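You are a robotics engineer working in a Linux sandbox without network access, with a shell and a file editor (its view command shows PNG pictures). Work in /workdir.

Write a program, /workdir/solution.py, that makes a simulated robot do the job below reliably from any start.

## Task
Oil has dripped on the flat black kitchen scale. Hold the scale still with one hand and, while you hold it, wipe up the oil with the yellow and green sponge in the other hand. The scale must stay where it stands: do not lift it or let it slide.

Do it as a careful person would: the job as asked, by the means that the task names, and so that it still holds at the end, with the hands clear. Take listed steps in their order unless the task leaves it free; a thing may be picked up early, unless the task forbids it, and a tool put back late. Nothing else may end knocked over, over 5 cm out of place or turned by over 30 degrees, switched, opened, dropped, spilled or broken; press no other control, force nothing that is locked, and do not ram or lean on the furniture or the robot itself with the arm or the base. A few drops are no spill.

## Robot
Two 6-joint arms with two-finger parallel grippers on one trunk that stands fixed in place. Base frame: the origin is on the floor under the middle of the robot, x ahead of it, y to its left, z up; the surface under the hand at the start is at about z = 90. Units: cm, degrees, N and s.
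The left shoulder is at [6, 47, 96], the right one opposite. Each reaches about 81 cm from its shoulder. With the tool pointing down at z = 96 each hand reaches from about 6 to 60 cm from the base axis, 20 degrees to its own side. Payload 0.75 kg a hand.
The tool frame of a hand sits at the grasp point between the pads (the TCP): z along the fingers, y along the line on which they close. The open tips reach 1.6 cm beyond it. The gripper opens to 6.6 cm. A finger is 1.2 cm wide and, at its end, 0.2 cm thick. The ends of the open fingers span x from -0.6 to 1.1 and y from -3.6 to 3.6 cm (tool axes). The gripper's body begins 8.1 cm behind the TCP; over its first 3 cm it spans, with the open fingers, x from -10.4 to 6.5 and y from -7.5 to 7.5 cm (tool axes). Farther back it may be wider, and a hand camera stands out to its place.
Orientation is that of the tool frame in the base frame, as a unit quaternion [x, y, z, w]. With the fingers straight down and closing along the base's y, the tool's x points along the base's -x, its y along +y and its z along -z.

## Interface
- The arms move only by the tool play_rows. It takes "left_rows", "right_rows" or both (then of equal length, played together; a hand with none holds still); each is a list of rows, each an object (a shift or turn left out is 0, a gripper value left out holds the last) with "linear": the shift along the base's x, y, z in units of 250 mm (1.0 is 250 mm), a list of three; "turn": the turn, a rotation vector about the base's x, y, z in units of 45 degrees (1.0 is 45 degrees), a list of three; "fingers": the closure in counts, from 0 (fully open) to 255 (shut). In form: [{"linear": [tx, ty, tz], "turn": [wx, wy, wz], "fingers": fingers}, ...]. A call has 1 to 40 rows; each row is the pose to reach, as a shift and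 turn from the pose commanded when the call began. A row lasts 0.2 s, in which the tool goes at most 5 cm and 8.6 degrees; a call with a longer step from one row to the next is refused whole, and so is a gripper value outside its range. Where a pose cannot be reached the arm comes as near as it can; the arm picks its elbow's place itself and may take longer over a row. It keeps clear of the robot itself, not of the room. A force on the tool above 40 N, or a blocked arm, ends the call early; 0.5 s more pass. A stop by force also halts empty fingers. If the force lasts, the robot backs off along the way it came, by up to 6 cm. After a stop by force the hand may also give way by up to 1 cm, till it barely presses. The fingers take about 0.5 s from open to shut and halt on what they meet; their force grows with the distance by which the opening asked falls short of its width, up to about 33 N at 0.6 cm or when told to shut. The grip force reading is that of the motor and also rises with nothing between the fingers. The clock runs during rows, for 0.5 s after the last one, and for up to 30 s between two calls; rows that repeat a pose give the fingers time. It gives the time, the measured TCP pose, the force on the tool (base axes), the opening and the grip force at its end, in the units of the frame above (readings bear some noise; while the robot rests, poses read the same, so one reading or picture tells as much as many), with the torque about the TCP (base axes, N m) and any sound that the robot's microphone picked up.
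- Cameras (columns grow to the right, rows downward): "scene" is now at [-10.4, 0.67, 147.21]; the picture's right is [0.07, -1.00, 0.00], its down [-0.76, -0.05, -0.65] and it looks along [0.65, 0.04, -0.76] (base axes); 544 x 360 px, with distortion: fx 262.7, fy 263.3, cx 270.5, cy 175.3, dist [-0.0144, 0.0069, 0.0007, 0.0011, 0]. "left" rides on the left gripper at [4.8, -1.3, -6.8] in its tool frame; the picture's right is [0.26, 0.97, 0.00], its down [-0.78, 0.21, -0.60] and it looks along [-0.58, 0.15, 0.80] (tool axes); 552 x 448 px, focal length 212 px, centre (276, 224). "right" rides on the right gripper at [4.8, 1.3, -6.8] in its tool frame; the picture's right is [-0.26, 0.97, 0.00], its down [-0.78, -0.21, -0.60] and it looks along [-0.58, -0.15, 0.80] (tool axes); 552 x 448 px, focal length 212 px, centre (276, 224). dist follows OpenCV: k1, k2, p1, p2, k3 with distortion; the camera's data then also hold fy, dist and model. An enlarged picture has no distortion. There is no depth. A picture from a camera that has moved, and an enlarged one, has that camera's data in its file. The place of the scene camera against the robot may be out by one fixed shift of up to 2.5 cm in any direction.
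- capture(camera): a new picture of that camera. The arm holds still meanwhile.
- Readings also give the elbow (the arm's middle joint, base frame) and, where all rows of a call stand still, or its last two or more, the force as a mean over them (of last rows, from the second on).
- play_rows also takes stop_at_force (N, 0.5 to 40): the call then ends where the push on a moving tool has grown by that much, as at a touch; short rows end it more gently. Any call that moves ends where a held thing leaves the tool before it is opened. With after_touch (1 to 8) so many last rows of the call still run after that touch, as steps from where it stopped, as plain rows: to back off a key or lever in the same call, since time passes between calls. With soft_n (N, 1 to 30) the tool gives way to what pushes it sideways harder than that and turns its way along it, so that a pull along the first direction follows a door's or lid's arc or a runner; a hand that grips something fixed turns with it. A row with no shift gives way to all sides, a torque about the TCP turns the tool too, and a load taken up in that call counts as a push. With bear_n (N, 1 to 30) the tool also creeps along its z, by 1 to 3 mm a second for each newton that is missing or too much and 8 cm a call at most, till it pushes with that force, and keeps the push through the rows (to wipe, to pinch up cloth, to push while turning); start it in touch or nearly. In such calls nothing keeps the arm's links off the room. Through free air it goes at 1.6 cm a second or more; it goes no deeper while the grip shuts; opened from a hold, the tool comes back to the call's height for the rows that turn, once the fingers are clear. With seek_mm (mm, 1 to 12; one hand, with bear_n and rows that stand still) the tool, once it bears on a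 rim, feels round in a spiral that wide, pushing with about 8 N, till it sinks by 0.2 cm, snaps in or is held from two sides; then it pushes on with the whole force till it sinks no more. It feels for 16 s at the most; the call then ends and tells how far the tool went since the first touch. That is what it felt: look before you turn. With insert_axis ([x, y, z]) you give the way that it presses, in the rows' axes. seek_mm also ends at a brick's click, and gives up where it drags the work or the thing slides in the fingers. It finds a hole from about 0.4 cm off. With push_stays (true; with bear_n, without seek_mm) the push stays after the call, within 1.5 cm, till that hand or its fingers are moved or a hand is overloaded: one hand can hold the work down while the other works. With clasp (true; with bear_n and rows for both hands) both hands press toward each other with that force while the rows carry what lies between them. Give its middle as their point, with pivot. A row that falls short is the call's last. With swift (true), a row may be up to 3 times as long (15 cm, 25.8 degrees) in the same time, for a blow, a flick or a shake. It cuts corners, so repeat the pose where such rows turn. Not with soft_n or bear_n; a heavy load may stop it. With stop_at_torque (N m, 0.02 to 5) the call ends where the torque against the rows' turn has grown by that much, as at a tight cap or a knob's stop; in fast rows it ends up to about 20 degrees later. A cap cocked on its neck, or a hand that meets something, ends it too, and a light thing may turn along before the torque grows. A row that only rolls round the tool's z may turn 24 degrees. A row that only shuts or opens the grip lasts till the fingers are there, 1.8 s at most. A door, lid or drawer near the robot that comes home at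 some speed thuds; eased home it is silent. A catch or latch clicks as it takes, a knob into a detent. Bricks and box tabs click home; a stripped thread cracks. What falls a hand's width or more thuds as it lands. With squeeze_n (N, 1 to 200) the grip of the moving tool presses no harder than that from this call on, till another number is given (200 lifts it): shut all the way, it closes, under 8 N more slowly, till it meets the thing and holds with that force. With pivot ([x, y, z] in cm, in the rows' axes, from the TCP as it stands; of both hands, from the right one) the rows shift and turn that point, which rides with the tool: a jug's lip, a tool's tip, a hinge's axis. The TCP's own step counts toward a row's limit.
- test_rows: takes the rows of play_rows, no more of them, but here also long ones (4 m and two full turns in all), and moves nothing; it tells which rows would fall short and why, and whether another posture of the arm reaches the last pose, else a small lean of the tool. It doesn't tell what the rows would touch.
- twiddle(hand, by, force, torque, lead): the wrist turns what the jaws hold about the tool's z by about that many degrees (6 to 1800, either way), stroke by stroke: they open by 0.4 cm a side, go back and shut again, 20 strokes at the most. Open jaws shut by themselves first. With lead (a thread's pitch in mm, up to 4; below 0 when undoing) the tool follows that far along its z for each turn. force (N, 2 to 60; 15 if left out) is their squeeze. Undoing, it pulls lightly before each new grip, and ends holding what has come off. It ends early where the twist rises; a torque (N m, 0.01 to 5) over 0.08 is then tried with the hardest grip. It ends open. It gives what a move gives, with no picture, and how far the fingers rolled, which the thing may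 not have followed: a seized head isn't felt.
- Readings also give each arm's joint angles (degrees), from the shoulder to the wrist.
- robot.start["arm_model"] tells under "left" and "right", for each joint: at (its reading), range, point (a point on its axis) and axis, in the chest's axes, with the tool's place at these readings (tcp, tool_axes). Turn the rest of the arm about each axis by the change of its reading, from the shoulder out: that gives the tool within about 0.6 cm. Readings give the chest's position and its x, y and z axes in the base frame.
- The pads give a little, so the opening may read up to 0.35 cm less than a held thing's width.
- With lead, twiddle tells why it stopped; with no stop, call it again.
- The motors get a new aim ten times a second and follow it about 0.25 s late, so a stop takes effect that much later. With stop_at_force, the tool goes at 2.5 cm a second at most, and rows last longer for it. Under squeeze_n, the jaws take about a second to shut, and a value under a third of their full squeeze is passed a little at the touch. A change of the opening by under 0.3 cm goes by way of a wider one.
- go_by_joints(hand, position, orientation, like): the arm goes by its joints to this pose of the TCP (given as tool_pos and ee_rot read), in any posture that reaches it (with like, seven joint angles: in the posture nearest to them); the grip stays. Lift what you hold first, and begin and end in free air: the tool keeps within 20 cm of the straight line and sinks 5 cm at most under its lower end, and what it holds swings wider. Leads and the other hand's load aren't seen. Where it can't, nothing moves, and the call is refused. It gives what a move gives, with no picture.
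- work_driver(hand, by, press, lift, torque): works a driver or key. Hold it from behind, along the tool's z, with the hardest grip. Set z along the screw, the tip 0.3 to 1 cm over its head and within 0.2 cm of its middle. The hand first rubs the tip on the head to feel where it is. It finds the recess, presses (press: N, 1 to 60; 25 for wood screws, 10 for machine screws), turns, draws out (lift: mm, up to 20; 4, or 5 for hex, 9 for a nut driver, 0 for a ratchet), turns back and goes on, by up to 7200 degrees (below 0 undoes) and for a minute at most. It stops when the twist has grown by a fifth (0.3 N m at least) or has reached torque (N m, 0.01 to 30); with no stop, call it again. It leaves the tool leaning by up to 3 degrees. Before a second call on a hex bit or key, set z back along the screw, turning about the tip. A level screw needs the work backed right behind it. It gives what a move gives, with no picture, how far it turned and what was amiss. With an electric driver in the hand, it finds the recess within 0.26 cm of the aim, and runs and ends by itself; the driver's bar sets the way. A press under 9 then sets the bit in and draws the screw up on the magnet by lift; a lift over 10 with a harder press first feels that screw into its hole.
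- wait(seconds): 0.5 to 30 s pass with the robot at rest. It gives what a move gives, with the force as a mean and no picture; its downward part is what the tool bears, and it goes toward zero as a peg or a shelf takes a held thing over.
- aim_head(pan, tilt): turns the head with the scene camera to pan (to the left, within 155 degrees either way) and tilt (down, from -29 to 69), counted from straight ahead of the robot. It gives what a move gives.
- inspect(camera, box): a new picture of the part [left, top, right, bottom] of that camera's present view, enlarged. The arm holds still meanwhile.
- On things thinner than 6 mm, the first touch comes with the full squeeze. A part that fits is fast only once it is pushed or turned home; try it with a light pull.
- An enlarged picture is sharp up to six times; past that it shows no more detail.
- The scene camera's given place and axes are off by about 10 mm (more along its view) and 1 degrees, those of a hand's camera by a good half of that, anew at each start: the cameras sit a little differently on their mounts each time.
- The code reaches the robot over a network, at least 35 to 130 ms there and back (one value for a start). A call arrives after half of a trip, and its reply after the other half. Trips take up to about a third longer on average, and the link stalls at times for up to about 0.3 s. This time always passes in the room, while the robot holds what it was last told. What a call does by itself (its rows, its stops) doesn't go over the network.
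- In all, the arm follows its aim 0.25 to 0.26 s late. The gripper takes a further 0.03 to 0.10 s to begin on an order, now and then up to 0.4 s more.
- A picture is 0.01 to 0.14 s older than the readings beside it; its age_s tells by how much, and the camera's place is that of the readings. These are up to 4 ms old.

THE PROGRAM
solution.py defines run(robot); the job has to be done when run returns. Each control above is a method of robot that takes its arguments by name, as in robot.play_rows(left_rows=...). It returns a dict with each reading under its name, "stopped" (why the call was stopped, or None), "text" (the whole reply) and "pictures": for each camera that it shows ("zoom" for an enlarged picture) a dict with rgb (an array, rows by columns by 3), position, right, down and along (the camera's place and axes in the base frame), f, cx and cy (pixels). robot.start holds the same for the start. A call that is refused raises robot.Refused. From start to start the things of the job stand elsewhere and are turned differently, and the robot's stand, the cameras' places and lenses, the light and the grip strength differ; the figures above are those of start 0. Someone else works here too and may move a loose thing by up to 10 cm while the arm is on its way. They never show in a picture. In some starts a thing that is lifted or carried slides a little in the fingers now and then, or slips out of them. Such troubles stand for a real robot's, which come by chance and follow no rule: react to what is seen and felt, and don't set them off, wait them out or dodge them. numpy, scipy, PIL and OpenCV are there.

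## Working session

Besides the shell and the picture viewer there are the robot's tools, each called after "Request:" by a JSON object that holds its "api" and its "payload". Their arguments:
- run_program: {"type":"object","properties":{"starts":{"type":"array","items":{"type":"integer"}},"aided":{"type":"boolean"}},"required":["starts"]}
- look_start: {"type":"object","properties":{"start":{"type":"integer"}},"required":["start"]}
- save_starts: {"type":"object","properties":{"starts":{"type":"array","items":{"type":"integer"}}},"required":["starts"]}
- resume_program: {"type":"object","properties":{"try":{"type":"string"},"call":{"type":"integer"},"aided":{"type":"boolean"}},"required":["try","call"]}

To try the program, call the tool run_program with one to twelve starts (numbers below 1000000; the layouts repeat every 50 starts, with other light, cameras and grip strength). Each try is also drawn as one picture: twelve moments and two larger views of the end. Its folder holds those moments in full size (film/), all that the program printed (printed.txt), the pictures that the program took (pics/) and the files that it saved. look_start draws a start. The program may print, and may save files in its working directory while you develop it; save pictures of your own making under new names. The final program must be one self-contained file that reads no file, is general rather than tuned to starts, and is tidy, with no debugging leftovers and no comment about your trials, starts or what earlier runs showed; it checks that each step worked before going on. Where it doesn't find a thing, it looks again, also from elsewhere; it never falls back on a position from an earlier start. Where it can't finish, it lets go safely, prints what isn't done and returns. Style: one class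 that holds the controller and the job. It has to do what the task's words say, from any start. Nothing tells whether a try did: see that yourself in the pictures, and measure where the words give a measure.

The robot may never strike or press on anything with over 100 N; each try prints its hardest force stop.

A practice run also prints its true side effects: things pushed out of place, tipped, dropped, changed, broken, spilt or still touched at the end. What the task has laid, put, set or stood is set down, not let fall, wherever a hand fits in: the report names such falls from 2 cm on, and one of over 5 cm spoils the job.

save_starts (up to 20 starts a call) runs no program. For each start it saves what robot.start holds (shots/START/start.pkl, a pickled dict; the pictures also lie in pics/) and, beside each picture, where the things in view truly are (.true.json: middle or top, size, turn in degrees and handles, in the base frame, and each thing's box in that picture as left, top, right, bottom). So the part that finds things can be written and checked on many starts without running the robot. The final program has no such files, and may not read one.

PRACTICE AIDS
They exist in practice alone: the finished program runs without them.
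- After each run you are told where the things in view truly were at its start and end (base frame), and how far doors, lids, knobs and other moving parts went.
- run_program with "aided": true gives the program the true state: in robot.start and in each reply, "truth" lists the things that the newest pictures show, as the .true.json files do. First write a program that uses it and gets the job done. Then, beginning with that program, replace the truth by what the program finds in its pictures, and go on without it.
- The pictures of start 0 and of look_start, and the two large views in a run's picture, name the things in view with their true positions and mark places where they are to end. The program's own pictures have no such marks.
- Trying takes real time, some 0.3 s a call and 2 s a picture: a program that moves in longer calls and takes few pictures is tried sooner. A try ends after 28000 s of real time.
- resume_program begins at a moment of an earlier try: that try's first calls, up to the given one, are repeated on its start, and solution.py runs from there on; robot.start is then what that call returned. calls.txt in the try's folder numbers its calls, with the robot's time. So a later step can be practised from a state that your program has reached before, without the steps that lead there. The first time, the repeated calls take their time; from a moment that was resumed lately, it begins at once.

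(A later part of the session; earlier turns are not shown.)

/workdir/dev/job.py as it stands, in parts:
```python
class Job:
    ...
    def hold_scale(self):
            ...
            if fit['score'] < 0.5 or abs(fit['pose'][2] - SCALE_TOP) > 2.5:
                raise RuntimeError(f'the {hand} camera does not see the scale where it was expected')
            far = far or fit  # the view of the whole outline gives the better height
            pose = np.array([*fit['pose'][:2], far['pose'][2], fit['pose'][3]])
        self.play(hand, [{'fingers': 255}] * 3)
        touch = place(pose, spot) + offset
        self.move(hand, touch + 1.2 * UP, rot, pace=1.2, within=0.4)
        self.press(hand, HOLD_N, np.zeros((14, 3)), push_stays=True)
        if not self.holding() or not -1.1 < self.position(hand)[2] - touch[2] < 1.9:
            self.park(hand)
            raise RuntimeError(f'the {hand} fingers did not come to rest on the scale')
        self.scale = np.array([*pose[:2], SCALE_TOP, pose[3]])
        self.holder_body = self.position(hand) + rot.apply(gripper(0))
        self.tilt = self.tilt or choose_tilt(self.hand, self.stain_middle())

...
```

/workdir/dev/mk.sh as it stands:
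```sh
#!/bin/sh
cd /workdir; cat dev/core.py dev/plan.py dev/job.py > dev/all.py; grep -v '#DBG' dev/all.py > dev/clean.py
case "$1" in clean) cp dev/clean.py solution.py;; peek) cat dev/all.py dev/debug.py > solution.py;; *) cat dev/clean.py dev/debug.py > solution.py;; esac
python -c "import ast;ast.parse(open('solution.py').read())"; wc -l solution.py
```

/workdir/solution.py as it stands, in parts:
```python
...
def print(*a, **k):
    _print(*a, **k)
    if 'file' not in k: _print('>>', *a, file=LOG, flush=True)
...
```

```bash
cd /workdir && cat dev/plan.py; cat dev/debug.py; ls; cat dev/show.py
```

```text
# Planning

def gripper(gap):
    """Points that fill a gripper (tool frame): rail, bracket, camera, wrist and fingers."""
    parts = [block((-3, 2.8), (-7.5, 7.5), (-11.1, -8.1), cell=1.5),
             block((-11.2, -3), (-2.2, 2.2), (-13, -8.8), cell=1.5),
             block((4.2, 6.3), (-2.4, 2.4), (-8.5, -6.4), cell=1.5),
             block((-4, 4), (-4, 4), (-20, -11), cell=3)]
    for back in np.arange(0, 10, 1.2):
        half_x, half_y = min(1.9, 0.6 + 0.25 * back), gap / 2 + min(3.3, 0.3 + 0.55 * back)
        parts.append(block((-half_x, half_x), (-half_y, half_y), (1.6 - back, 1.6 - back), cell=1.5))
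    return np.concatenate(parts)


def stretch(hand, position, rot):
    """Distance from the shoulder to the wrist."""
    return np.linalg.norm(position - WRIST * rot.apply(UP) - SHOULDER[hand])


def reachable(hand, position, rot):
    """The position, drawn level toward the shoulder as far as the arm needs."""
    arm = position - WRIST * rot.apply(UP) - SHOULDER[hand]
    excess = np.hypot(*arm[:2]) - np.sqrt(REACH ** 2 - arm[2] ** 2)
    return position - max(excess, 0) * heading(bearing(arm))


def wrist_bend(hand, position, rot):
    """By how many degrees the fingers point down from the line of the forearm."""
    arm = position - WRIST * rot.apply(UP) - SHOULDER[hand]
    slope = np.arctan2(arm[2], np.hypot(*arm[:2])) - np.arccos(min(np.linalg.norm(arm) / (2 * LINK), 1))
    below = np.sin(slope) * heading(bearing(arm)) - np.cos(slope) * UP
    return np.degrees(np.arcsin(rot.apply(UP) @ below))


def leading_tip(side):
    return np.array([FINGER[1, 0], side * OPENING / 2, FINGERTIP])


def beside(sponge, height, aside, roll):
    """The hand pose that has its leading fingertip so high above the sponge's top and so far outside its flank.

    The leading finger is the one nearer the shoulder, and the roll lowers it. Higher up the hand stands back,
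    so that the camera keeps the sponge in view.
    """
    middle, azimuth, side = sponge['pose'][:3], sponge['pose'][3], sponge['side']
    ahead, left = heading(azimuth), heading(azimuth + 90)
    rot = about(azimuth, -side * roll) * pointing(azimuth, sponge['tilt'])
    back = GRIP_BACK + 0.9 * np.tan(np.radians(sponge['tilt'])) * max(height - 1.3, 0)
    fingertip = middle + side * (SPONGE_SIZE[1] / 2 + aside) * left + height * UP - back * ahead
    return fingertip - rot.apply(leading_tip(side)), rot


def drift(sponge, rot):
    """How far a hand that is tipped at its wrist strays as it turns from where it saw the sponge to this attitude."""
    swing = WRIST * (rot.apply(UP) - sponge['axis'])
    return tipping(sponge['tip']).apply(swing) - swing


def aimed(sponge, position, rot):
    """The pose to ask for, so that the hand truly stands so beside the sponge."""
    asked = tipping(sponge['tip']).inv() * rot
    return position - drift(sponge, asked), asked


def awkwardness(hand, position, rot, body, obstacles):
    """By how many centimetres a pose lacks room, reach and distance from the things at the back of the worktop."""
    points = position + rot.apply(body)
    room = obstacles.query(points, distance_upper_bound=4.0)[0].min()
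    return 2 * max(4 - room, 0) + max(stretch(hand, position, rot) - 56, 0) + max(points[:, 0].max() - BACK_ROW_X, 0)


def least_tilt(hand, position, azimuth, least, most=50):
    """The least lean of a hand at which it reaches a position with a bent elbow."""
    return next((t for t in range(least, most) if stretch(hand, position, pointing(azimuth, t)) < EASY_REACH), most)


def choose_tilt(hand, oil):
    """The lean of the hand that wipes."""
    azimuth = bearing(oil - SHOULDER[hand])
    return least_tilt(hand, oil - 0.7 * heading(azimuth) + 2.5 * UP, azimuth, 32)


def wiping_path(hand, azimuth):
    return turn(azimuth).apply(SWEEP * [1, -SIDE[hand], 1])


def choose_hold(hand, scale, oil, tilt, eye):
    """Spot near the rim (scale frame) and hand orientation that keep clear of the wiping hand and of the view."""
    azimuth = bearing(oil - SHOULDER[OTHER[hand]])
    other = pointing(azimuth, tilt).apply(gripper(3.2))
    wiper = np.concatenate([turn(azimuth).apply(block((-3, 6), (-3, 3), (0, 3.2))), other + 2 * UP, other + 4.5 * UP])
    sight = [oil + block((-2, 2), (-2, 2), (0, 0), cell=2) + t * (eye - oil) for t in np.arange(0, 0.5, 0.02)]
    obstacles = cKDTree(np.concatenate([wiper + oil + corner for corner in wiping_path(OTHER[hand], azimuth)] + sight))
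    body, options = gripper(0), []
    for spot in rim(np.array(SCALE_SIZE) - 3.8, 0.4, 2.0)[:, 0]:
        at = place(scale, spot)
        if np.linalg.norm(spot[:2] - BUTTON_AT) < 5 or SIDE[hand] * (at[1] - oil[1]) < 0:
            continue
        on_display = outside(spot, DISPLAY_SIZE, 0, DISPLAY_AT) < 1.8
        for swing in (60, 45, 30, 15, 5):
            lean = bearing(at - SHOULDER[hand]) - SIDE[hand] * swing
            slant = least_tilt(hand, at - 1.2 * heading(lean) + UP, lean, 40, 53)
            rot = pointing(lean, slant, SIDE[hand] * (190 + slant))
            position = at - FINGERTIP * rot.apply(UP)
            cost = awkwardness(hand, position, rot, body, obstacles) + 5 * max(stretch(hand, position, rot) - REACH, 0)
            options.append((cost + abs(wrap(lean - bearing(scale[:3] - at))) / 60 + 2.5 * on_display, spot, rot))
    return min(options, key=lambda option: option[0])[1:]


def choose_grasp(hand, pose, tilt, obstacles, liked=None):
    """The sponge as the job knows it: its pose, turned the way the hand leans, that lean and the leading finger."""
    radial = bearing(pose[:3] - SHOULDER[hand])

    def cost(azimuth):
        twist = abs(wrap(azimuth - radial))
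        flipped = liked is not None and abs(wrap(azimuth - liked)) > 90
        return (awkwardness(hand, pose[:3], pointing(azimuth, tilt), gripper(OPENING), obstacles)
                + twist / 100 + max(twist - 115, 0) / 2 + 3 * flipped)

    def bend():
        return min(wrist_bend(hand, *beside(sponge, *way)) for way in (RUN_UP[0], (-GRIP_DEPTH, 0, 0)))

    azimuth = min((pose[3], pose[3] + 180), key=cost)
    sponge = {'pose': np.array([*pose[:3], azimuth]), 'tip': np.zeros(2), 'axis': -UP,
              'tilt': tilt, 'side': 1 if wrap(azimuth - radial) > 0 else -1}
    while bend() < 8 < sponge['tilt']:
        sponge['tilt'] -= 1
    return sponge


def too_far(hand, sponge):
    """By how much the sponge has to come nearer, for the arm's reach and the things at the back of the worktop."""
    position, rot = beside(sponge, -GRIP_DEPTH, -1.5, 0)
    behind = (position + rot.apply(gripper(OPENING)))[:, 0].max() - BACK_ROW_X - 1
    return max(1.4 * behind, stretch(hand, position, rot) - EASY_REACH)


def nudged(sponge):
    """Where the finger's push will have left the sponge, which it also turns a little."""
    shift = np.array([*(-0.7 * heading(sponge['pose'][3] + 90)), 4])
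    return {**sponge, 'pose': sponge['pose'] + sponge['side'] * shift}


def laid(sponge, x, y, yaw):
    """The sponge as it would lie elsewhere on the worktop."""
    return {**sponge, 'pose': np.array([x, y, sponge['pose'][2], yaw])}


def resting_place(sponge, scale):
    """The sponge's place, shifted a little away from the worktop's edge, the things at its back and the scale."""
    x, y, z, yaw = sponge['pose']
    x += np.clip(np.clip(x, 28.5, 44) - x, -2, 2)
    border = place(np.array([x, y, z, yaw]), rim(SPONGE_SIZE, SPONGE_CORNER, 1)[:, 0])
    room = outside(turn(-scale[3]).apply(border - scale[:3]), SCALE_SIZE, SCALE_CORNER).min()
    return laid(sponge, x, y + np.sign(y - scale[1]) * np.clip(3.5 - room, 0, 1.5), yaw)


def lies_flat(fit, sponge, height):
    """Whether a fit shows the sponge level and with its top at about a height."""
    return bool(fit and fit['score'] > 0.65 and np.linalg.norm(fit['tip'] - sponge['tip']) < 8
                and -2.2 < fit['pose'][2] - height < 1.2)


def in_place(sponge, home):
    """Whether the sponge lies on the worktop about as it lay at first."""
    offset = sponge['pose'] - home['pose']
    return np.linalg.norm(offset[:2]) < 4.2 and offset[2] < 1.5 and abs(wrap(offset[3], 180)) < 25


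import sys, functools
np.set_printoptions(precision=2, suppress=True, linewidth=250)
LOG = open('log.txt', 'w')
def log(*a): print(*a, file=LOG, flush=True)
def who():
    f, names = sys._getframe(2), []
    while f:
        if 'self' in f.f_locals and isinstance(f.f_locals['self'], Job): names.append(f.f_code.co_name)
        f = f.f_back
    return '<'.join([n for n in names if n not in ('play', 'run', 'clean_scale', 'picture', 'look')][:3])
class Spy:
    def __init__(s, r): s.r = r; s.start = r.start; s.Refused = r.Refused; s.n = 0; s.last = None
    def __getattr__(s, name):
        def call(**kw):
            s.n += 1
            r = getattr(s.r, name)(**kw)
            if name == 'play_rows':
                for h in ('left', 'right'):
                    if h + '_rows' in kw:
                        R = Rot.from_quat(r[h + '_ee_rot']); p = np.array(r[h + '_tool_pos'])
                        log(s.n, f"{r['time']:.1f}", who(), h[0], p, f"st {stretch(h, p, R):.1f}", 'F', r[h + '_contact_force'], 'gap', r[h + '_finger_gap'], r[h + '_grip_force'], 'H' if r.get('left_still pressing with') else '-', r['stopped'] or '', [l for l in r['text'].split('\n') if l and not l.startswith(('left_', 'right_', 'chest', 'head', 'time', 'left joints', 'right joints'))] or '')
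            else: log(s.n, name, who(), kw.get('camera', ''))
            if r.get('truth'):
                ts = {t['name']: t for t in (r['truth']['things'] if isinstance(r['truth'], dict) else r['truth'])}
                if 'sponge' in ts:
                    t = ts['sponge']; c = np.array(t['corners']); e = max(c[1] - c[0], c[2] - c[1], key=np.linalg.norm)
                    line = f"sponge {t['centre']} top {t['top_z']} yaw {wrap(bearing(e), 180):.0f}"
                    if line != getattr(s, 'last', None) or False: log('      T', line)
                    s.__dict__['last'] = line
            return r
        return call
def spy(name, show):
    f = globals()[name]
    def g(*a, **k):
        r = f(*a, **k); log('   ', name, show(r)); return r
    globals()[name] = g
S = lambda f: f and f"{f['pose']} tip {f['tip']} sc {f['score']:.2f} seen 1.00 m {f.get('match', 0):.2f}"
spy('fit_sponge', S); spy('fit_scale', S); spy('calibrate', str); spy('sponge_roll', str); spy('choose_tilt', str); spy('choose_grasp', lambda s: (s['pose'], s['tilt'], s['side'], round(wrap(s['pose'][3] - bearing(s['pose'][:3] - SHOULDER['right'])))))
spy('find_colours', str); spy('find_standing_sponge', str); spy('choose_hold', lambda r: (r[0], bearing(r[1].apply(UP))))
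spy('find_oil', lambda ps: [(round(len(p) * .01, 2), p.mean(0)[:2], np.ptp(p, axis=0)[:2]) for p in ps])
_print = print
def print(*a, **k):
    _print(*a, **k)
    if 'file' not in k: _print('>>', *a, file=LOG, flush=True)
def peek(self, at):
    self.picture('right'); m = project(self.scene, at)
    self.robot.inspect(camera='scene', box=[int(m[0] - 50), int(m[1] - 36), int(m[0] + 50), int(m[1] + 30)])
Job.peek = peek
def tip_log(j, sponge):
    side = sponge['side']; rot = j.rotation('right'); out = []
    for s in (side, -side):
        tip = j.position('right') + drift(sponge, rot) + Rot.from_rotvec([*sponge['tip'], 0], degrees=True).apply(rot.apply(leading_tip(s)))
        out.append(turn(-sponge['pose'][3]).apply(tip - sponge['pose'][:3]) * [1, side, 1] - [0, 3, 0])
    log('      tip', out[0], 'B z', out[1][2].round(2), 'J', j.state['right_joint angles'][4:6])
Job.tip_log = tip_log
_lean = Job.lean_of
def lean_of(self, sponge):
    r = _lean(self, sponge); log('   LEAN', round(r * sponge['side'], 1), 'h', round(self.tip_height(sponge), 1)); return r
Job.lean_of = lean_of
def run(robot):
    Job(Spy(robot)).run()
dev
pics
runs
shots
solution.py
start0
# usage: show.py ncols run:cam:i,j,k ...   (i-th picture of that camera, 0 = first taken by anyone)
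import sys, glob
from PIL import Image, ImageDraw
n=int(sys.argv[1]); ims=[]
for a in sys.argv[2:]:
    run,cam,idx=a.split(':'); r,s=run.split('_'); fs=sorted(glob.glob(f'runs/{int(r):03d}_start{s}/pics/*_{cam}.png'))
    for f in (fs if idx=='*' else [fs[int(i)] for i in idx.split(',')]):
        im=Image.open(f).convert('RGB'); ImageDraw.Draw(im).text((4,4),run+' '+f.split('/')[-1],fill=(255,0,255)); ims.append(im)
w=max(i.width for i in ims); h=max(i.height for i in ims)
M=Image.new('RGB',(w*n,h*((len(ims)+n-1)//n)))
for k,i in enumerate(ims): M.paste(i,(w*(k%n),h*(k//n)))
if M.width>1700: M=M.resize((1700,M.height*1700//M.width),Image.LANCZOS)
M.save('dev/t.png')
```

```bash
cd /workdir && sed -i 's/-1.1 < self.position(hand)\[2\] - touch\[2\] < 1.9/-1.1 < self.position(hand)[2] - touch[2] < 2.4/' dev/job.py && dev/mk.sh clean && awk 'length>120' solution.py; python -m pyflakes solution.py 2>&1 | head; python - <<'E'
import ast,re
src=open('/workdir/solution.py').read()
t=ast.parse(src)
names=set()
for n in ast.walk(t):
    if isinstance(n,ast.FunctionDef): names.add(n.name)
for n in t.body:
    if isinstance(n,ast.Assign):
        for x in ast.walk(n):
            if isinstance(x,ast.Name) and isinstance(x.ctx,ast.Store): names.add(x.id)
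print([n for n in names if len(re.findall(r'\b'+n+r'\b',src))<2])
E
grep -n -i 'dbg\|debug\|truth\|open(' solution.py; ls runs | awk -F start '{print $2}' | sort -n | uniq | tr '\n' ' '
```

```text
1027 solution.py
python3.13: No module named pyflakes
['__init__']
0 1 2 3 5 7 8 11 13 15 16 19 20 21 22 23 24 25 26 27 28 29 30 31 32 33 34 35 36 37 38 39 40 41 42 43 44 45 46 47 48 49 50 51 52 53 54 55 56 57 58 59 60 61 62 63 64 65 66 67 68 69 70 73 74 77 78 79 82 83 84 86 90 95 100 101 102 103 104 105 106 107 108 109 110 111 112 113 114 115 116 117 118 119 120 121 122 123 124 125 126 127 128 129 130 131 132 133 134 135 136 137 138 139 140 141 142 143 144 145 150 152 153 163 170 174 190 195 
```

Request:
{"api": "run_program", "payload": {"starts": [240,345,449,204,306,409,510,612,714,817,918,225]}}

```text
start 240: the program ran to its end; ended at 233 s after 165 calls; force stops 0; side effects: none; picture: runs/061_start240/film.png
truly, at the start (base frame, cm): sponge middle [44.6, -8.1, 91.6]; kitchen scale middle [44.4, 25.0, 90.9], turned 54.0 degrees; kitchen scale tare button middle [54.6, 24.4, 91.9], slid to -0.0 (shut 0.0, open 0.2); jug of lye solution middle [64.0, 50.0, 97.2], turned 110.0 degrees
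truly, at the end (base frame, cm): sponge middle [44.4, -8.3, 91.6]; kitchen scale middle [44.4, 25.0, 90.9], turned 54.0 degrees; kitchen scale tare button middle [54.6, 24.4, 91.9], slid to -0.0 (shut 0.0, open 0.2); jug of lye solution middle [64.0, 50.0, 97.2], turned 110.0 degrees; cordless stick blender middle [67.5, -18.5, 108.5], turned -90.0 degrees
truly, parts that move: kitchen scale tare button slides from 0 (shut) to 2 (open) mm: -0 at the start, -0 to -0 on the way, -0 at the end
Done: wiping up the oil.
Done: putting the sponge back.
Done: taking the hands away.

start 345: the program ran to its end; ended at 146 s after 99 calls; force stops 0; side effects: none; picture: runs/061_start345/film.png
truly, at the start (base frame, cm): sponge middle [51.6, -15.7, 91.6]; kitchen scale middle [48.3, 4.1, 90.9], turned 100.0 degrees; kitchen scale tare button middle [55.8, 11.0, 91.9], slid to -0.0 (shut 0.0, open 0.2)
truly, at the end (base frame, cm): sponge middle [48.3, -16.7, 91.6]; kitchen scale middle [48.4, 4.0, 90.9], turned 100.0 degrees; splash goggles middle [61.6, 49.1, 91.9], turned -87.0 degrees; kitchen scale tare button middle [55.9, 11.0, 91.9], slid to -0.0 (shut 0.0, open 0.2); jug of lye solution middle [69.0, 30.0, 97.2], turned 110.0 degrees; cordless stick blender middle [72.5, -38.5, 108.5], turned -90.0 degrees
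truly, parts that move: kitchen scale tare button slides from 0 (shut) to 2 (open) mm: -0 at the start, -0 to -0 on the way, -0 at the end
Done: wiping up the oil.
Done: putting the sponge back.
Done: taking the hands away.

start 449: the program ran to its end; ended at 109 s after 79 calls; force stops 0; side effects: none; picture: runs/061_start449/film.png
truly, at the start (base frame, cm): sponge middle [33.7, -32.5, 91.6]; kitchen scale middle [42.7, 1.7, 90.9], turned -12.0 degrees; cordless stick blender middle [67.5, -43.5, 108.5], turned -90.0 degrees; saucepan of soap batter middle [68.5, -36.5, 96.3], turned -90.0 degrees; jug of lye solution middle [64.0, 25.0, 97.2], turned 110.0 degrees
truly, at the end (base frame, cm): sponge middle [32.6, -33.0, 91.6]; kitchen scale middle [42.7, 1.7, 90.9], turned -12.0 degrees; splash goggles middle [56.6, 44.1, 91.9], turned -87.0 degrees; cordless stick blender middle [67.5, -43.5, 108.5], turned -90.0 degrees; jug of lye solution middle [64.0, 25.0, 97.2], turned 110.0 degrees; kitchen scale tare button middle [46.3, -7.9, 91.9], slid to -0.0 (shut 0.0, open 0.2); lid middle [68.0, 49.0, 113.3], turned -70.0 degrees; saucepan of soap batter middle [68.5, -36.5, 96.3], turned -90.0 degrees; bottle of olive oil middle [68.0, 49.0, 101.9], turned -70.0 degrees
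truly, parts that move: kitchen scale tare button slides from 0 (shut) to 2 (open) mm: -0 at the start, -0 to -0 on the way, -0 at the end
Done: wiping up the oil.
Done: putting the sponge back.
Done: taking the hands away.

start 204: the program ran to its end; ended at 112 s after 80 calls; force stops 0; side effects: none; picture: runs/061_start204/film.png
truly, at the start (base frame, cm): sponge middle [34.5, -13.1, 91.6]; kitchen scale middle [43.6, 4.4, 90.9], turned -85.0 degrees; kitchen scale tare button middle [35.5, -1.9, 91.9], slid to -0.0 (shut 0.0, open 0.2); cordless stick blender middle [67.5, -38.5, 108.5], turned -90.0 degrees; jug of lye solution middle [64.0, 30.0, 97.2], turned 110.0 degrees
truly, at the end (base frame, cm): sponge middle [34.4, -13.0, 91.6]; kitchen scale middle [43.7, 4.3, 90.9], turned -84.0 degrees; splash goggles middle [56.6, 49.1, 91.9], turned -87.0 degrees; jug of lye solution middle [64.0, 30.0, 97.2], turned 110.0 degrees; cordless stick blender middle [67.5, -38.5, 108.5], turned -90.0 degrees; kitchen scale tare button middle [35.7, -2.0, 91.9], slid to -0.0 (shut 0.0, open 0.2)
truly, parts that move: kitchen scale tare button slides from 0 (shut) to 2 (open) mm: -0 at the start, -0 to -0 on the way, -0 at the end
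Done: wiping up the oil.
Done: putting the sponge back.
Done: taking the hands away.

start 306: the program ran to its end; ended at 109 s after 80 calls; force stops 0; side effects: none; picture: runs/061_start306/film.png
truly, at the start (base frame, cm): sponge middle [33.4, -15.6, 91.6]; kitchen scale middle [41.6, 4.5, 90.9], turned -17.0 degrees; kitchen scale tare button middle [44.4, -5.3, 91.9], slid to -0.0 (shut 0.0, open 0.2); cordless stick blender middle [67.5, -38.5, 108.5], turned -90.0 degrees; jug of lye solution middle [64.0, 30.0, 97.2], turned 110.0 degrees
truly, at the end (base frame, cm): sponge middle [33.4, -16.6, 91.6]; kitchen scale middle [41.6, 4.4, 90.9], turned -17.0 degrees; splash goggles middle [56.6, 49.1, 91.9], turned -87.0 degrees; jug of lye solution middle [64.0, 30.0, 97.2], turned 110.0 degrees; cordless stick blender middle [67.5, -38.5, 108.5], turned -90.0 degrees; kitchen scale tare button middle [44.4, -5.4, 91.9], slid to -0.0 (shut 0.0, open 0.2); saucepan of soap batter middle [68.5, -31.5, 96.3], turned -90.0 degrees
truly, parts that move: kitchen scale tare button slides from 0 (shut) to 2 (open) mm: -0 at the start, -0 to -0 on the way, -0 at the end
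Done: wiping up the oil.
Done: putting the sponge back.
Done: taking the hands away.

start 409: the program ran to its end; ended at 112 s after 83 calls; force stops 0; side effects: none; picture: runs/061_start409/film.png
truly, at the start (base frame, cm): sponge middle [29.0, -17.4, 91.6]; kitchen scale middle [43.0, 5.0, 90.9], turned -90.0 degrees; kitchen scale tare button middle [34.4, -0.5, 91.9], slid to -0.0 (shut 0.0, open 0.2); cordless stick blender middle [67.5, -38.5, 108.5], turned -90.0 degrees; jug of lye solution middle [64.0, 30.0, 97.2], turned 110.0 degrees; saucepan of soap batter middle [68.5, -31.4, 96.3], turned -90.0 degrees
truly, at the end (base frame, cm): sponge middle [29.4, -18.1, 91.6]; kitchen scale middle [43.1, 4.9, 90.9], turned -90.0 degrees; splash goggles middle [56.6, 49.1, 91.9], turned -87.0 degrees; jug of lye solution middle [64.0, 30.0, 97.2], turned 110.0 degrees; cordless stick blender middle [67.5, -38.5, 108.5], turned -90.0 degrees; kitchen scale tare button middle [34.5, -0.6, 91.9], slid to -0.0 (shut 0.0, open 0.2); lid middle [68.0, 54.0, 113.3], turned -70.0 degrees; saucepan of soap batter middle [68.5, -31.4, 96.3], turned -90.0 degrees
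truly, parts that move: kitchen scale tare button slides from 0 (shut) to 2 (open) mm: -0 at the start, -0 to -0 on the way, -0 at the end
Done: wiping up the oil.
Done: putting the sponge back.
Done: taking the hands away.

start 510: the program ran to its end; ended at 110 s after 80 calls; force stops 0; side effects: none; picture: runs/061_start510/film.png
truly, at the start (base frame, cm): sponge middle [39.8, -15.8, 91.6]; kitchen scale middle [48.0, 5.0, 90.9], turned -90.0 degrees; kitchen scale tare button middle [39.4, -0.5, 91.9], slid to -0.0 (shut 0.0, open 0.2)
truly, at the end (base frame, cm): sponge middle [39.3, -15.6, 91.6]; kitchen scale middle [48.1, 4.9, 90.9], turned -90.0 degrees; kitchen scale tare button middle [39.5, -0.6, 91.9], slid to -0.0 (shut 0.0, open 0.2); splash goggles middle [61.6, 49.1, 91.9], turned -87.0 degrees; jug of lye solution middle [69.0, 30.0, 97.2], turned 110.0 degrees; cordless stick blender middle [72.5, -38.5, 108.5], turned -90.0 degrees
truly, parts that move: kitchen scale tare button slides from 0 (shut) to 2 (open) mm: -0 at the start, -0 to -0 on the way, -0 at the end
Done: wiping up the oil.
Done: putting the sponge back.
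Done: taking the hands away.

start 612: the program ran to its end; ended at 104 s after 78 calls; force stops 0; side effects: none; picture: runs/061_start612/film.png
truly, at the start (base frame, cm): sponge middle [38.5, -13.3, 91.6]; kitchen scale middle [43.8, 5.3, 90.9], turned 86.0 degrees; kitchen scale tare button middle [52.7, 10.2, 91.9], slid to -0.0 (shut 0.0, open 0.2); jug of lye solution middle [64.0, 30.0, 97.2], turned 110.0 degrees; splash goggles middle [56.6, 49.1, 91.9], turned -87.0 degrees
truly, at the end (base frame, cm): sponge middle [38.3, -13.5, 91.6]; kitchen scale middle [43.9, 5.3, 90.9], turned 86.0 degrees; splash goggles middle [56.6, 49.1, 91.9], turned -87.0 degrees; kitchen scale tare button middle [52.8, 10.2, 91.9], slid to -0.0 (shut 0.0, open 0.2); jug of lye solution middle [64.0, 30.0, 97.2], turned 110.0 degrees; cordless stick blender middle [67.5, -38.5, 108.5], turned -90.0 degrees; saucepan of soap batter middle [68.5, -31.5, 96.3], turned -90.0 degrees
truly, parts that move: kitchen scale tare button slides from 0 (shut) to 2 (open) mm: -0 at the start, -0 to -0 on the way, -0 at the end
Done: wiping up the oil.
Done: putting the sponge back.
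Done: taking the hands away.

start 714: the program ran to its end; ended at 108 s after 81 calls; force stops 0; side effects: none; picture: runs/061_start714/film.png
truly, at the start (base frame, cm): sponge middle [29.5, -15.4, 91.6]; kitchen scale middle [44.2, 8.9, 90.9], turned -72.0 degrees; kitchen scale tare button middle [37.7, 1.0, 91.9], slid to -0.0 (shut 0.0, open 0.2); jug of lye solution middle [64.0, 35.0, 97.2], turned 110.0 degrees
truly, at the end (base frame, cm): sponge middle [30.2, -15.8, 91.6]; kitchen scale middle [44.3, 8.8, 90.9], turned -72.0 degrees; kitchen scale tare button middle [37.8, 0.9, 91.9], slid to -0.0 (shut 0.0, open 0.2); jug of lye solution middle [64.0, 35.0, 97.2], turned 110.0 degrees; splash goggles middle [56.6, 54.1, 91.9], turned -87.0 degrees; cordless stick blender middle [67.5, -33.5, 108.5], turned -90.0 degrees
truly, parts that move: kitchen scale tare button slides from 0 (shut) to 2 (open) mm: -0 at the start, -0 to -0 on the way, -0 at the end
Done: wiping up the oil.
Done: putting the sponge back.
Done: taking the hands away.

start 817: the program ran to its end; ended at 111 s after 81 calls; force stops 0; side effects: none; picture: runs/061_start817/film.png
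truly, at the start (base frame, cm): sponge middle [39.9, -27.4, 91.6]; kitchen scale middle [44.2, 5.0, 90.9], turned 65.0 degrees; kitchen scale tare button middle [54.3, 6.4, 91.9], slid to -0.0 (shut 0.0, open 0.2); cordless stick blender middle [67.5, -38.5, 108.5], turned -90.0 degrees; jug of lye solution middle [64.0, 30.0, 97.2], turned 110.0 degrees
truly, at the end (base frame, cm): sponge middle [40.6, -26.9, 91.6]; kitchen scale middle [44.3, 5.0, 90.9], turned 65.0 degrees; splash goggles middle [56.6, 49.1, 91.9], turned -87.0 degrees; jug of lye solution middle [64.0, 30.0, 97.2], turned 110.0 degrees; cordless stick blender middle [67.5, -38.5, 108.5], turned -90.0 degrees; kitchen scale tare button middle [54.4, 6.4, 91.9], slid to -0.0 (shut 0.0, open 0.2); saucepan of soap batter middle [68.5, -31.5, 96.3], turned -90.0 degrees
truly, parts that move: kitchen scale tare button slides from 0 (shut) to 2 (open) mm: -0 at the start, -0 to -0 on the way, -0 at the end
Done: wiping up the oil.
Done: putting the sponge back.
Done: taking the hands away.

start 918: the program ran to its end; ended at 112 s after 83 calls; force stops 0; side effects: none; picture: runs/061_start918/film.png
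truly, at the start (base frame, cm): sponge middle [30.8, -23.0, 91.6]; kitchen scale middle [42.9, 1.3, 90.9], turned -9.0 degrees; kitchen scale tare button middle [47.1, -8.0, 91.9], slid to -0.0 (shut 0.0, open 0.2); cordless stick blender middle [67.5, -43.5, 108.5], turned -90.0 degrees; saucepan of soap batter middle [68.5, -36.4, 96.3], turned -90.0 degrees; jug of lye solution middle [64.0, 25.0, 97.2], turned 110.0 degrees
truly, at the end (base frame, cm): sponge middle [31.7, -23.4, 91.6]; kitchen scale middle [42.9, 1.2, 90.9], turned -9.0 degrees; splash goggles middle [56.6, 44.1, 91.9], turned -87.0 degrees; cordless stick blender middle [67.5, -43.5, 108.5], turned -90.0 degrees; jug of lye solution middle [64.0, 25.0, 97.2], turned 110.0 degrees; kitchen scale tare button middle [47.1, -8.1, 91.9], slid to -0.0 (shut 0.0, open 0.2); lid middle [68.0, 49.0, 113.3], turned -70.0 degrees; bottle of olive oil middle [68.0, 49.0, 101.9], turned -70.0 degrees; saucepan of soap batter middle [68.5, -36.4, 96.3], turned -90.0 degrees
truly, parts that move: kitchen scale tare button slides from 0 (shut) to 2 (open) mm: -0 at the start, -0 to -0 on the way, -0 at the end
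Done: wiping up the oil.
Done: putting the sponge back.
Done: taking the hands away.

start 225: the program ran to its end; ended at 110 s after 79 calls; force stops 0; side effects: none; picture: runs/061_start225/film.png
truly, at the start (base frame, cm): sponge middle [45.8, -23.9, 91.6]; kitchen scale middle [44.4, 5.6, 90.9], turned -104.0 degrees; kitchen scale tare button middle [34.7, 2.3, 91.9], slid to -0.0 (shut 0.0, open 0.2); cordless stick blender middle [67.5, -38.5, 108.5], turned -90.0 degrees; jug of lye solution middle [64.0, 30.0, 97.2], turned 110.0 degrees
truly, at the end (base frame, cm): sponge middle [45.1, -23.8, 91.6]; kitchen scale middle [44.5, 5.5, 90.9], turned -104.0 degrees; kitchen scale tare button middle [34.8, 2.2, 91.9], slid to -0.0 (shut 0.0, open 0.2); splash goggles middle [56.6, 49.1, 91.9], turned -87.0 degrees; jug of lye solution middle [64.0, 30.0, 97.2], turned 110.0 degrees; cordless stick blender middle [67.5, -38.5, 108.5], turned -90.0 degrees; saucepan of soap batter middle [68.5, -31.4, 96.3], turned -90.0 degrees
truly, parts that move: kitchen scale tare button slides from 0 (shut) to 2 (open) mm: -0 at the start, -0 to -0 on the way, -0 at the end
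Done: wiping up the oil.
Done: putting the sponge back.
Done: taking the hands away.
```

```bash
cd /workdir && a=""; for s in 240 345 449 204 306 409; do a="$a 61_$s:zoom:0,-1"; done; python dev/show.py 4 $a && cp dev/t.png dev/t1.png; a=""; for s in 510 612 714 817 918 225; do a="$a 61_$s:zoom:0,-1"; done; python dev/show.py 4 $a && cp dev/t.png dev/t2.png; ls runs/061_start240 runs/061_start240/film
```

```text
runs/061_start240:
calls.txt
film
film.png
pics
printed.txt
solution.py

runs/061_start240/film:
00_0s.png
01_13s.png
02_31s.png
03_49s.png
04_66s.png
05_87s.png
06_108s.png
07_130s.png
08_159s.png
09_184s.png
10_205s.png
11_233s.png
```

View /workdir/dev/t1.png

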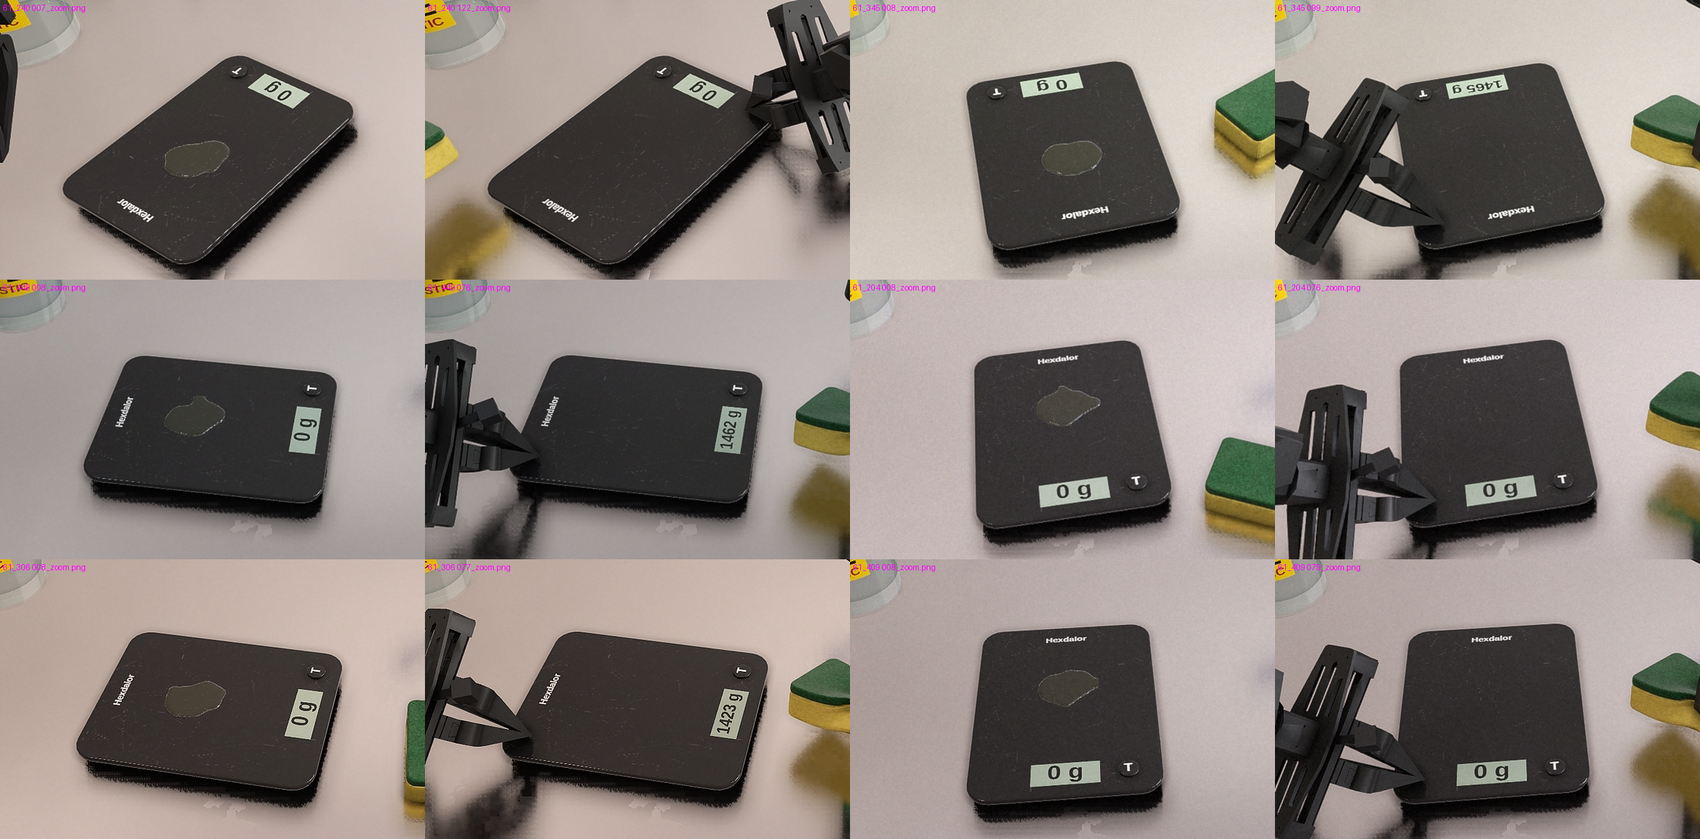

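View /workdir/dev/t2.png

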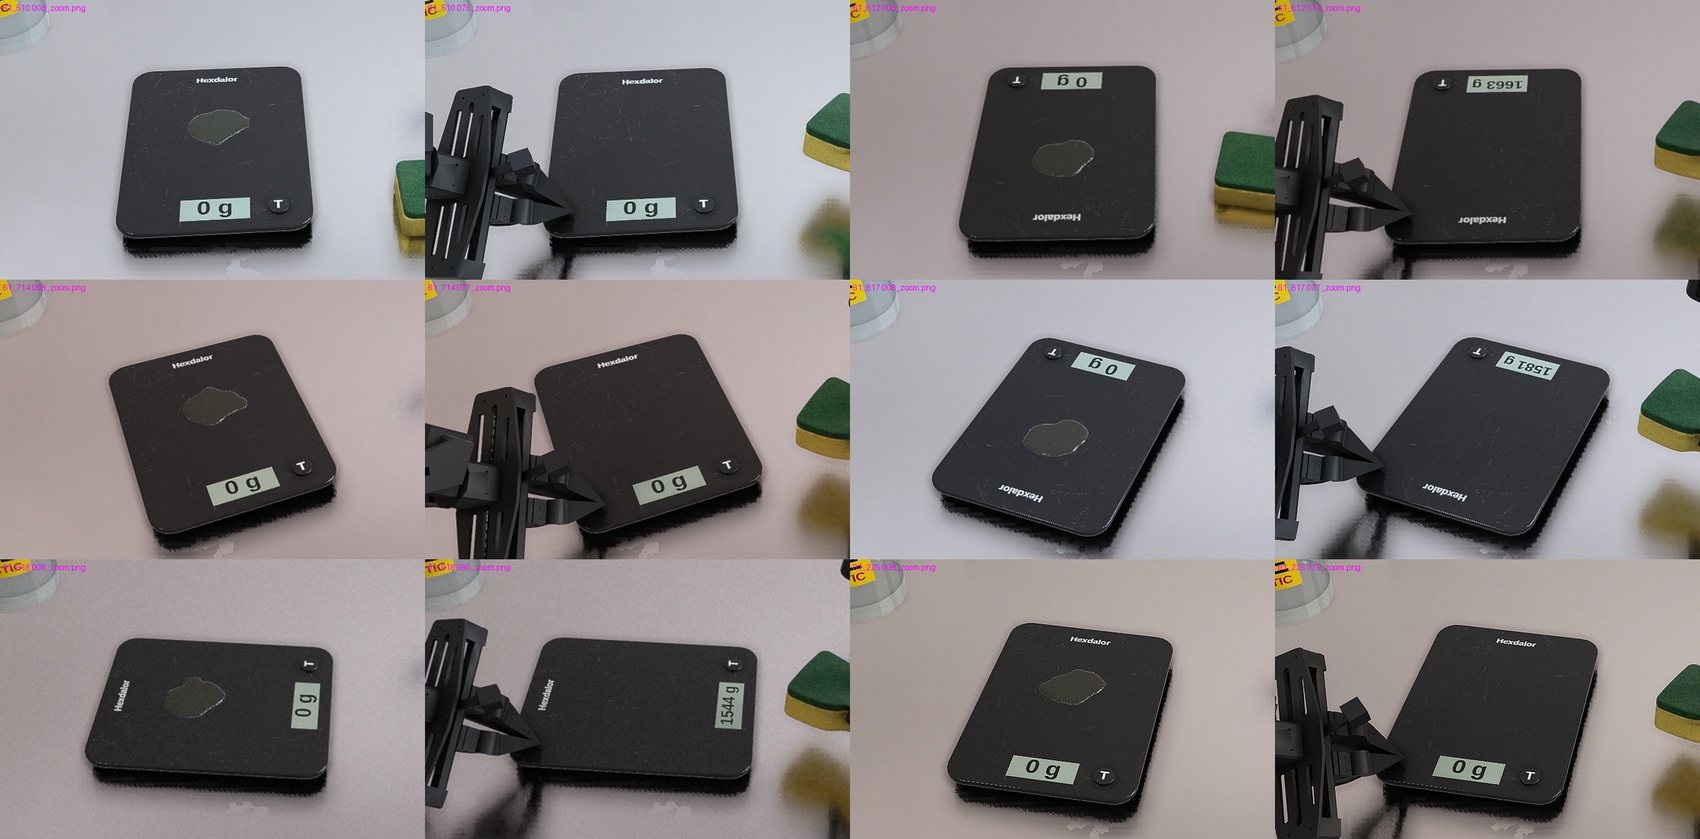

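```bash
cd /workdir && sed -n 1,30p runs/061_start204/calls.txt | cut -c1-260; python dev/show.py 2 61_204:zoom:-1 61_714:zoom:-1 61_240:zoom:-1 61_449:zoom:-1; ls dev | head -100; cat dev/hz.py
```

```text
1 2.6 s play_rows
2 2.7 s capture
3 5.3 s play_rows
4 5.3 s capture
5 6.7 s aim_head
6 6.8 s capture
7 7.0 s inspect
8 8.3 s aim_head
9 8.4 s capture
10 8.6 s inspect
11 12.2 s play_rows
12 12.3 s capture
13 13.8 s play_rows
14 13.8 s capture
15 15.5 s play_rows
16 17.3 s play_rows
17 20.7 s play_rows
18 21.8 s aim_head
19 21.9 s capture
20 25.3 s play_rows
21 25.4 s capture
22 27.0 s play_rows
23 27.1 s capture
24 28.5 s play_rows
25 28.6 s capture
26 30.6 s play_rows
27 32.4 s play_rows
28 34.2 s play_rows
29 35.9 s play_rows
30 36.0 s capture
all.py
base.py
clean.py
clear.py
collect.py
core.py
core1.py
core_v21.py
core_v36.py
core_v45.py
core_v60.py
cyc.py
cycle_shim.py
debug.py
ev1.py
ev2.py
ev3.py
evdeep.py
evdrop.py
evdrop2.py
evdrop3.py
evfar.py
evfilm.py
evfilm2.py
evfind.py
evfind2.py
evfind3.py
evgap.py
evhold.py
evmis.py
evnear.py
evnear2.py
evpan.py
evplan.py
evroll.py
evstand.py
evstand2.py
evw.py
evwipe.py
evyaw.py
ex.sh
exp_free.py
exp_free2.py
final_v1.py
gr.sh
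hz.py
inject_drop.py
inject_more.py
inject_move.py
job.py
job0.py
job1.py
job_v21.py
job_v36.py
job_v45.py
job_v60.py
lg.sh
ls.py
m0.png
m1.png
m2.png
mk.sh
mont.py
near.pkl
plan.py
plan1.py
plan2.py
plan3.py
plan4.py
plan_v21.py
plan_v36.py
plan_v45.py
plan_v60.py
show.py
showf.py
sm.py
t.png
t1.png
t2.png
test_grip.py
test_hook.py
test_push.py
tile.py
tips.pkl
tips.py
tips2.py
tl.py
wz.py
import sys,glob,re
num=lambda s:[float(x) for x in re.findall(r'-?\d+\.?\d*',s.replace('np.float64',''))]
for run in sys.argv[1:]:
  for d in sorted(glob.glob(f'/workdir/runs/{int(run):03d}_*')):
    try: L=open(d+'/log.txt').read().split('\n')
    except: continue
    fits=[];on=False
    for l in L:
        if 'choose_hold' in l: fits=[];on=True; spot=num(l)
        elif on and 'fit_scale' in l: fits.append(num(l))
        elif on and 'press<hold_scale' in l:
            z=num(re.search(r' [lr] \[(.*?)\]',l).group(1))[2]; on=False
            if len(fits)>=2:
                a,b=fits[-2:]
                print(d.split('/')[-1],f'spot {spot[0]:5.1f} {spot[1]:5.1f} far z{a[2]:.2f} tip {a[4]:5.1f} {a[5]:5.1f} sc{a[6]:.2f} | near z{b[2]:.2f} tip {b[4]:5.1f} {b[5]:5.1f} sc{b[6]:.2f} dxy {b[0]-a[0]:5.2f} {b[1]-a[1]:5.2f} dyaw {b[3]-a[3]:4.1f} | z {z:.2f} z-far {z-a[2]:.2f} z-near {z-b[2]:.2f}')
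```

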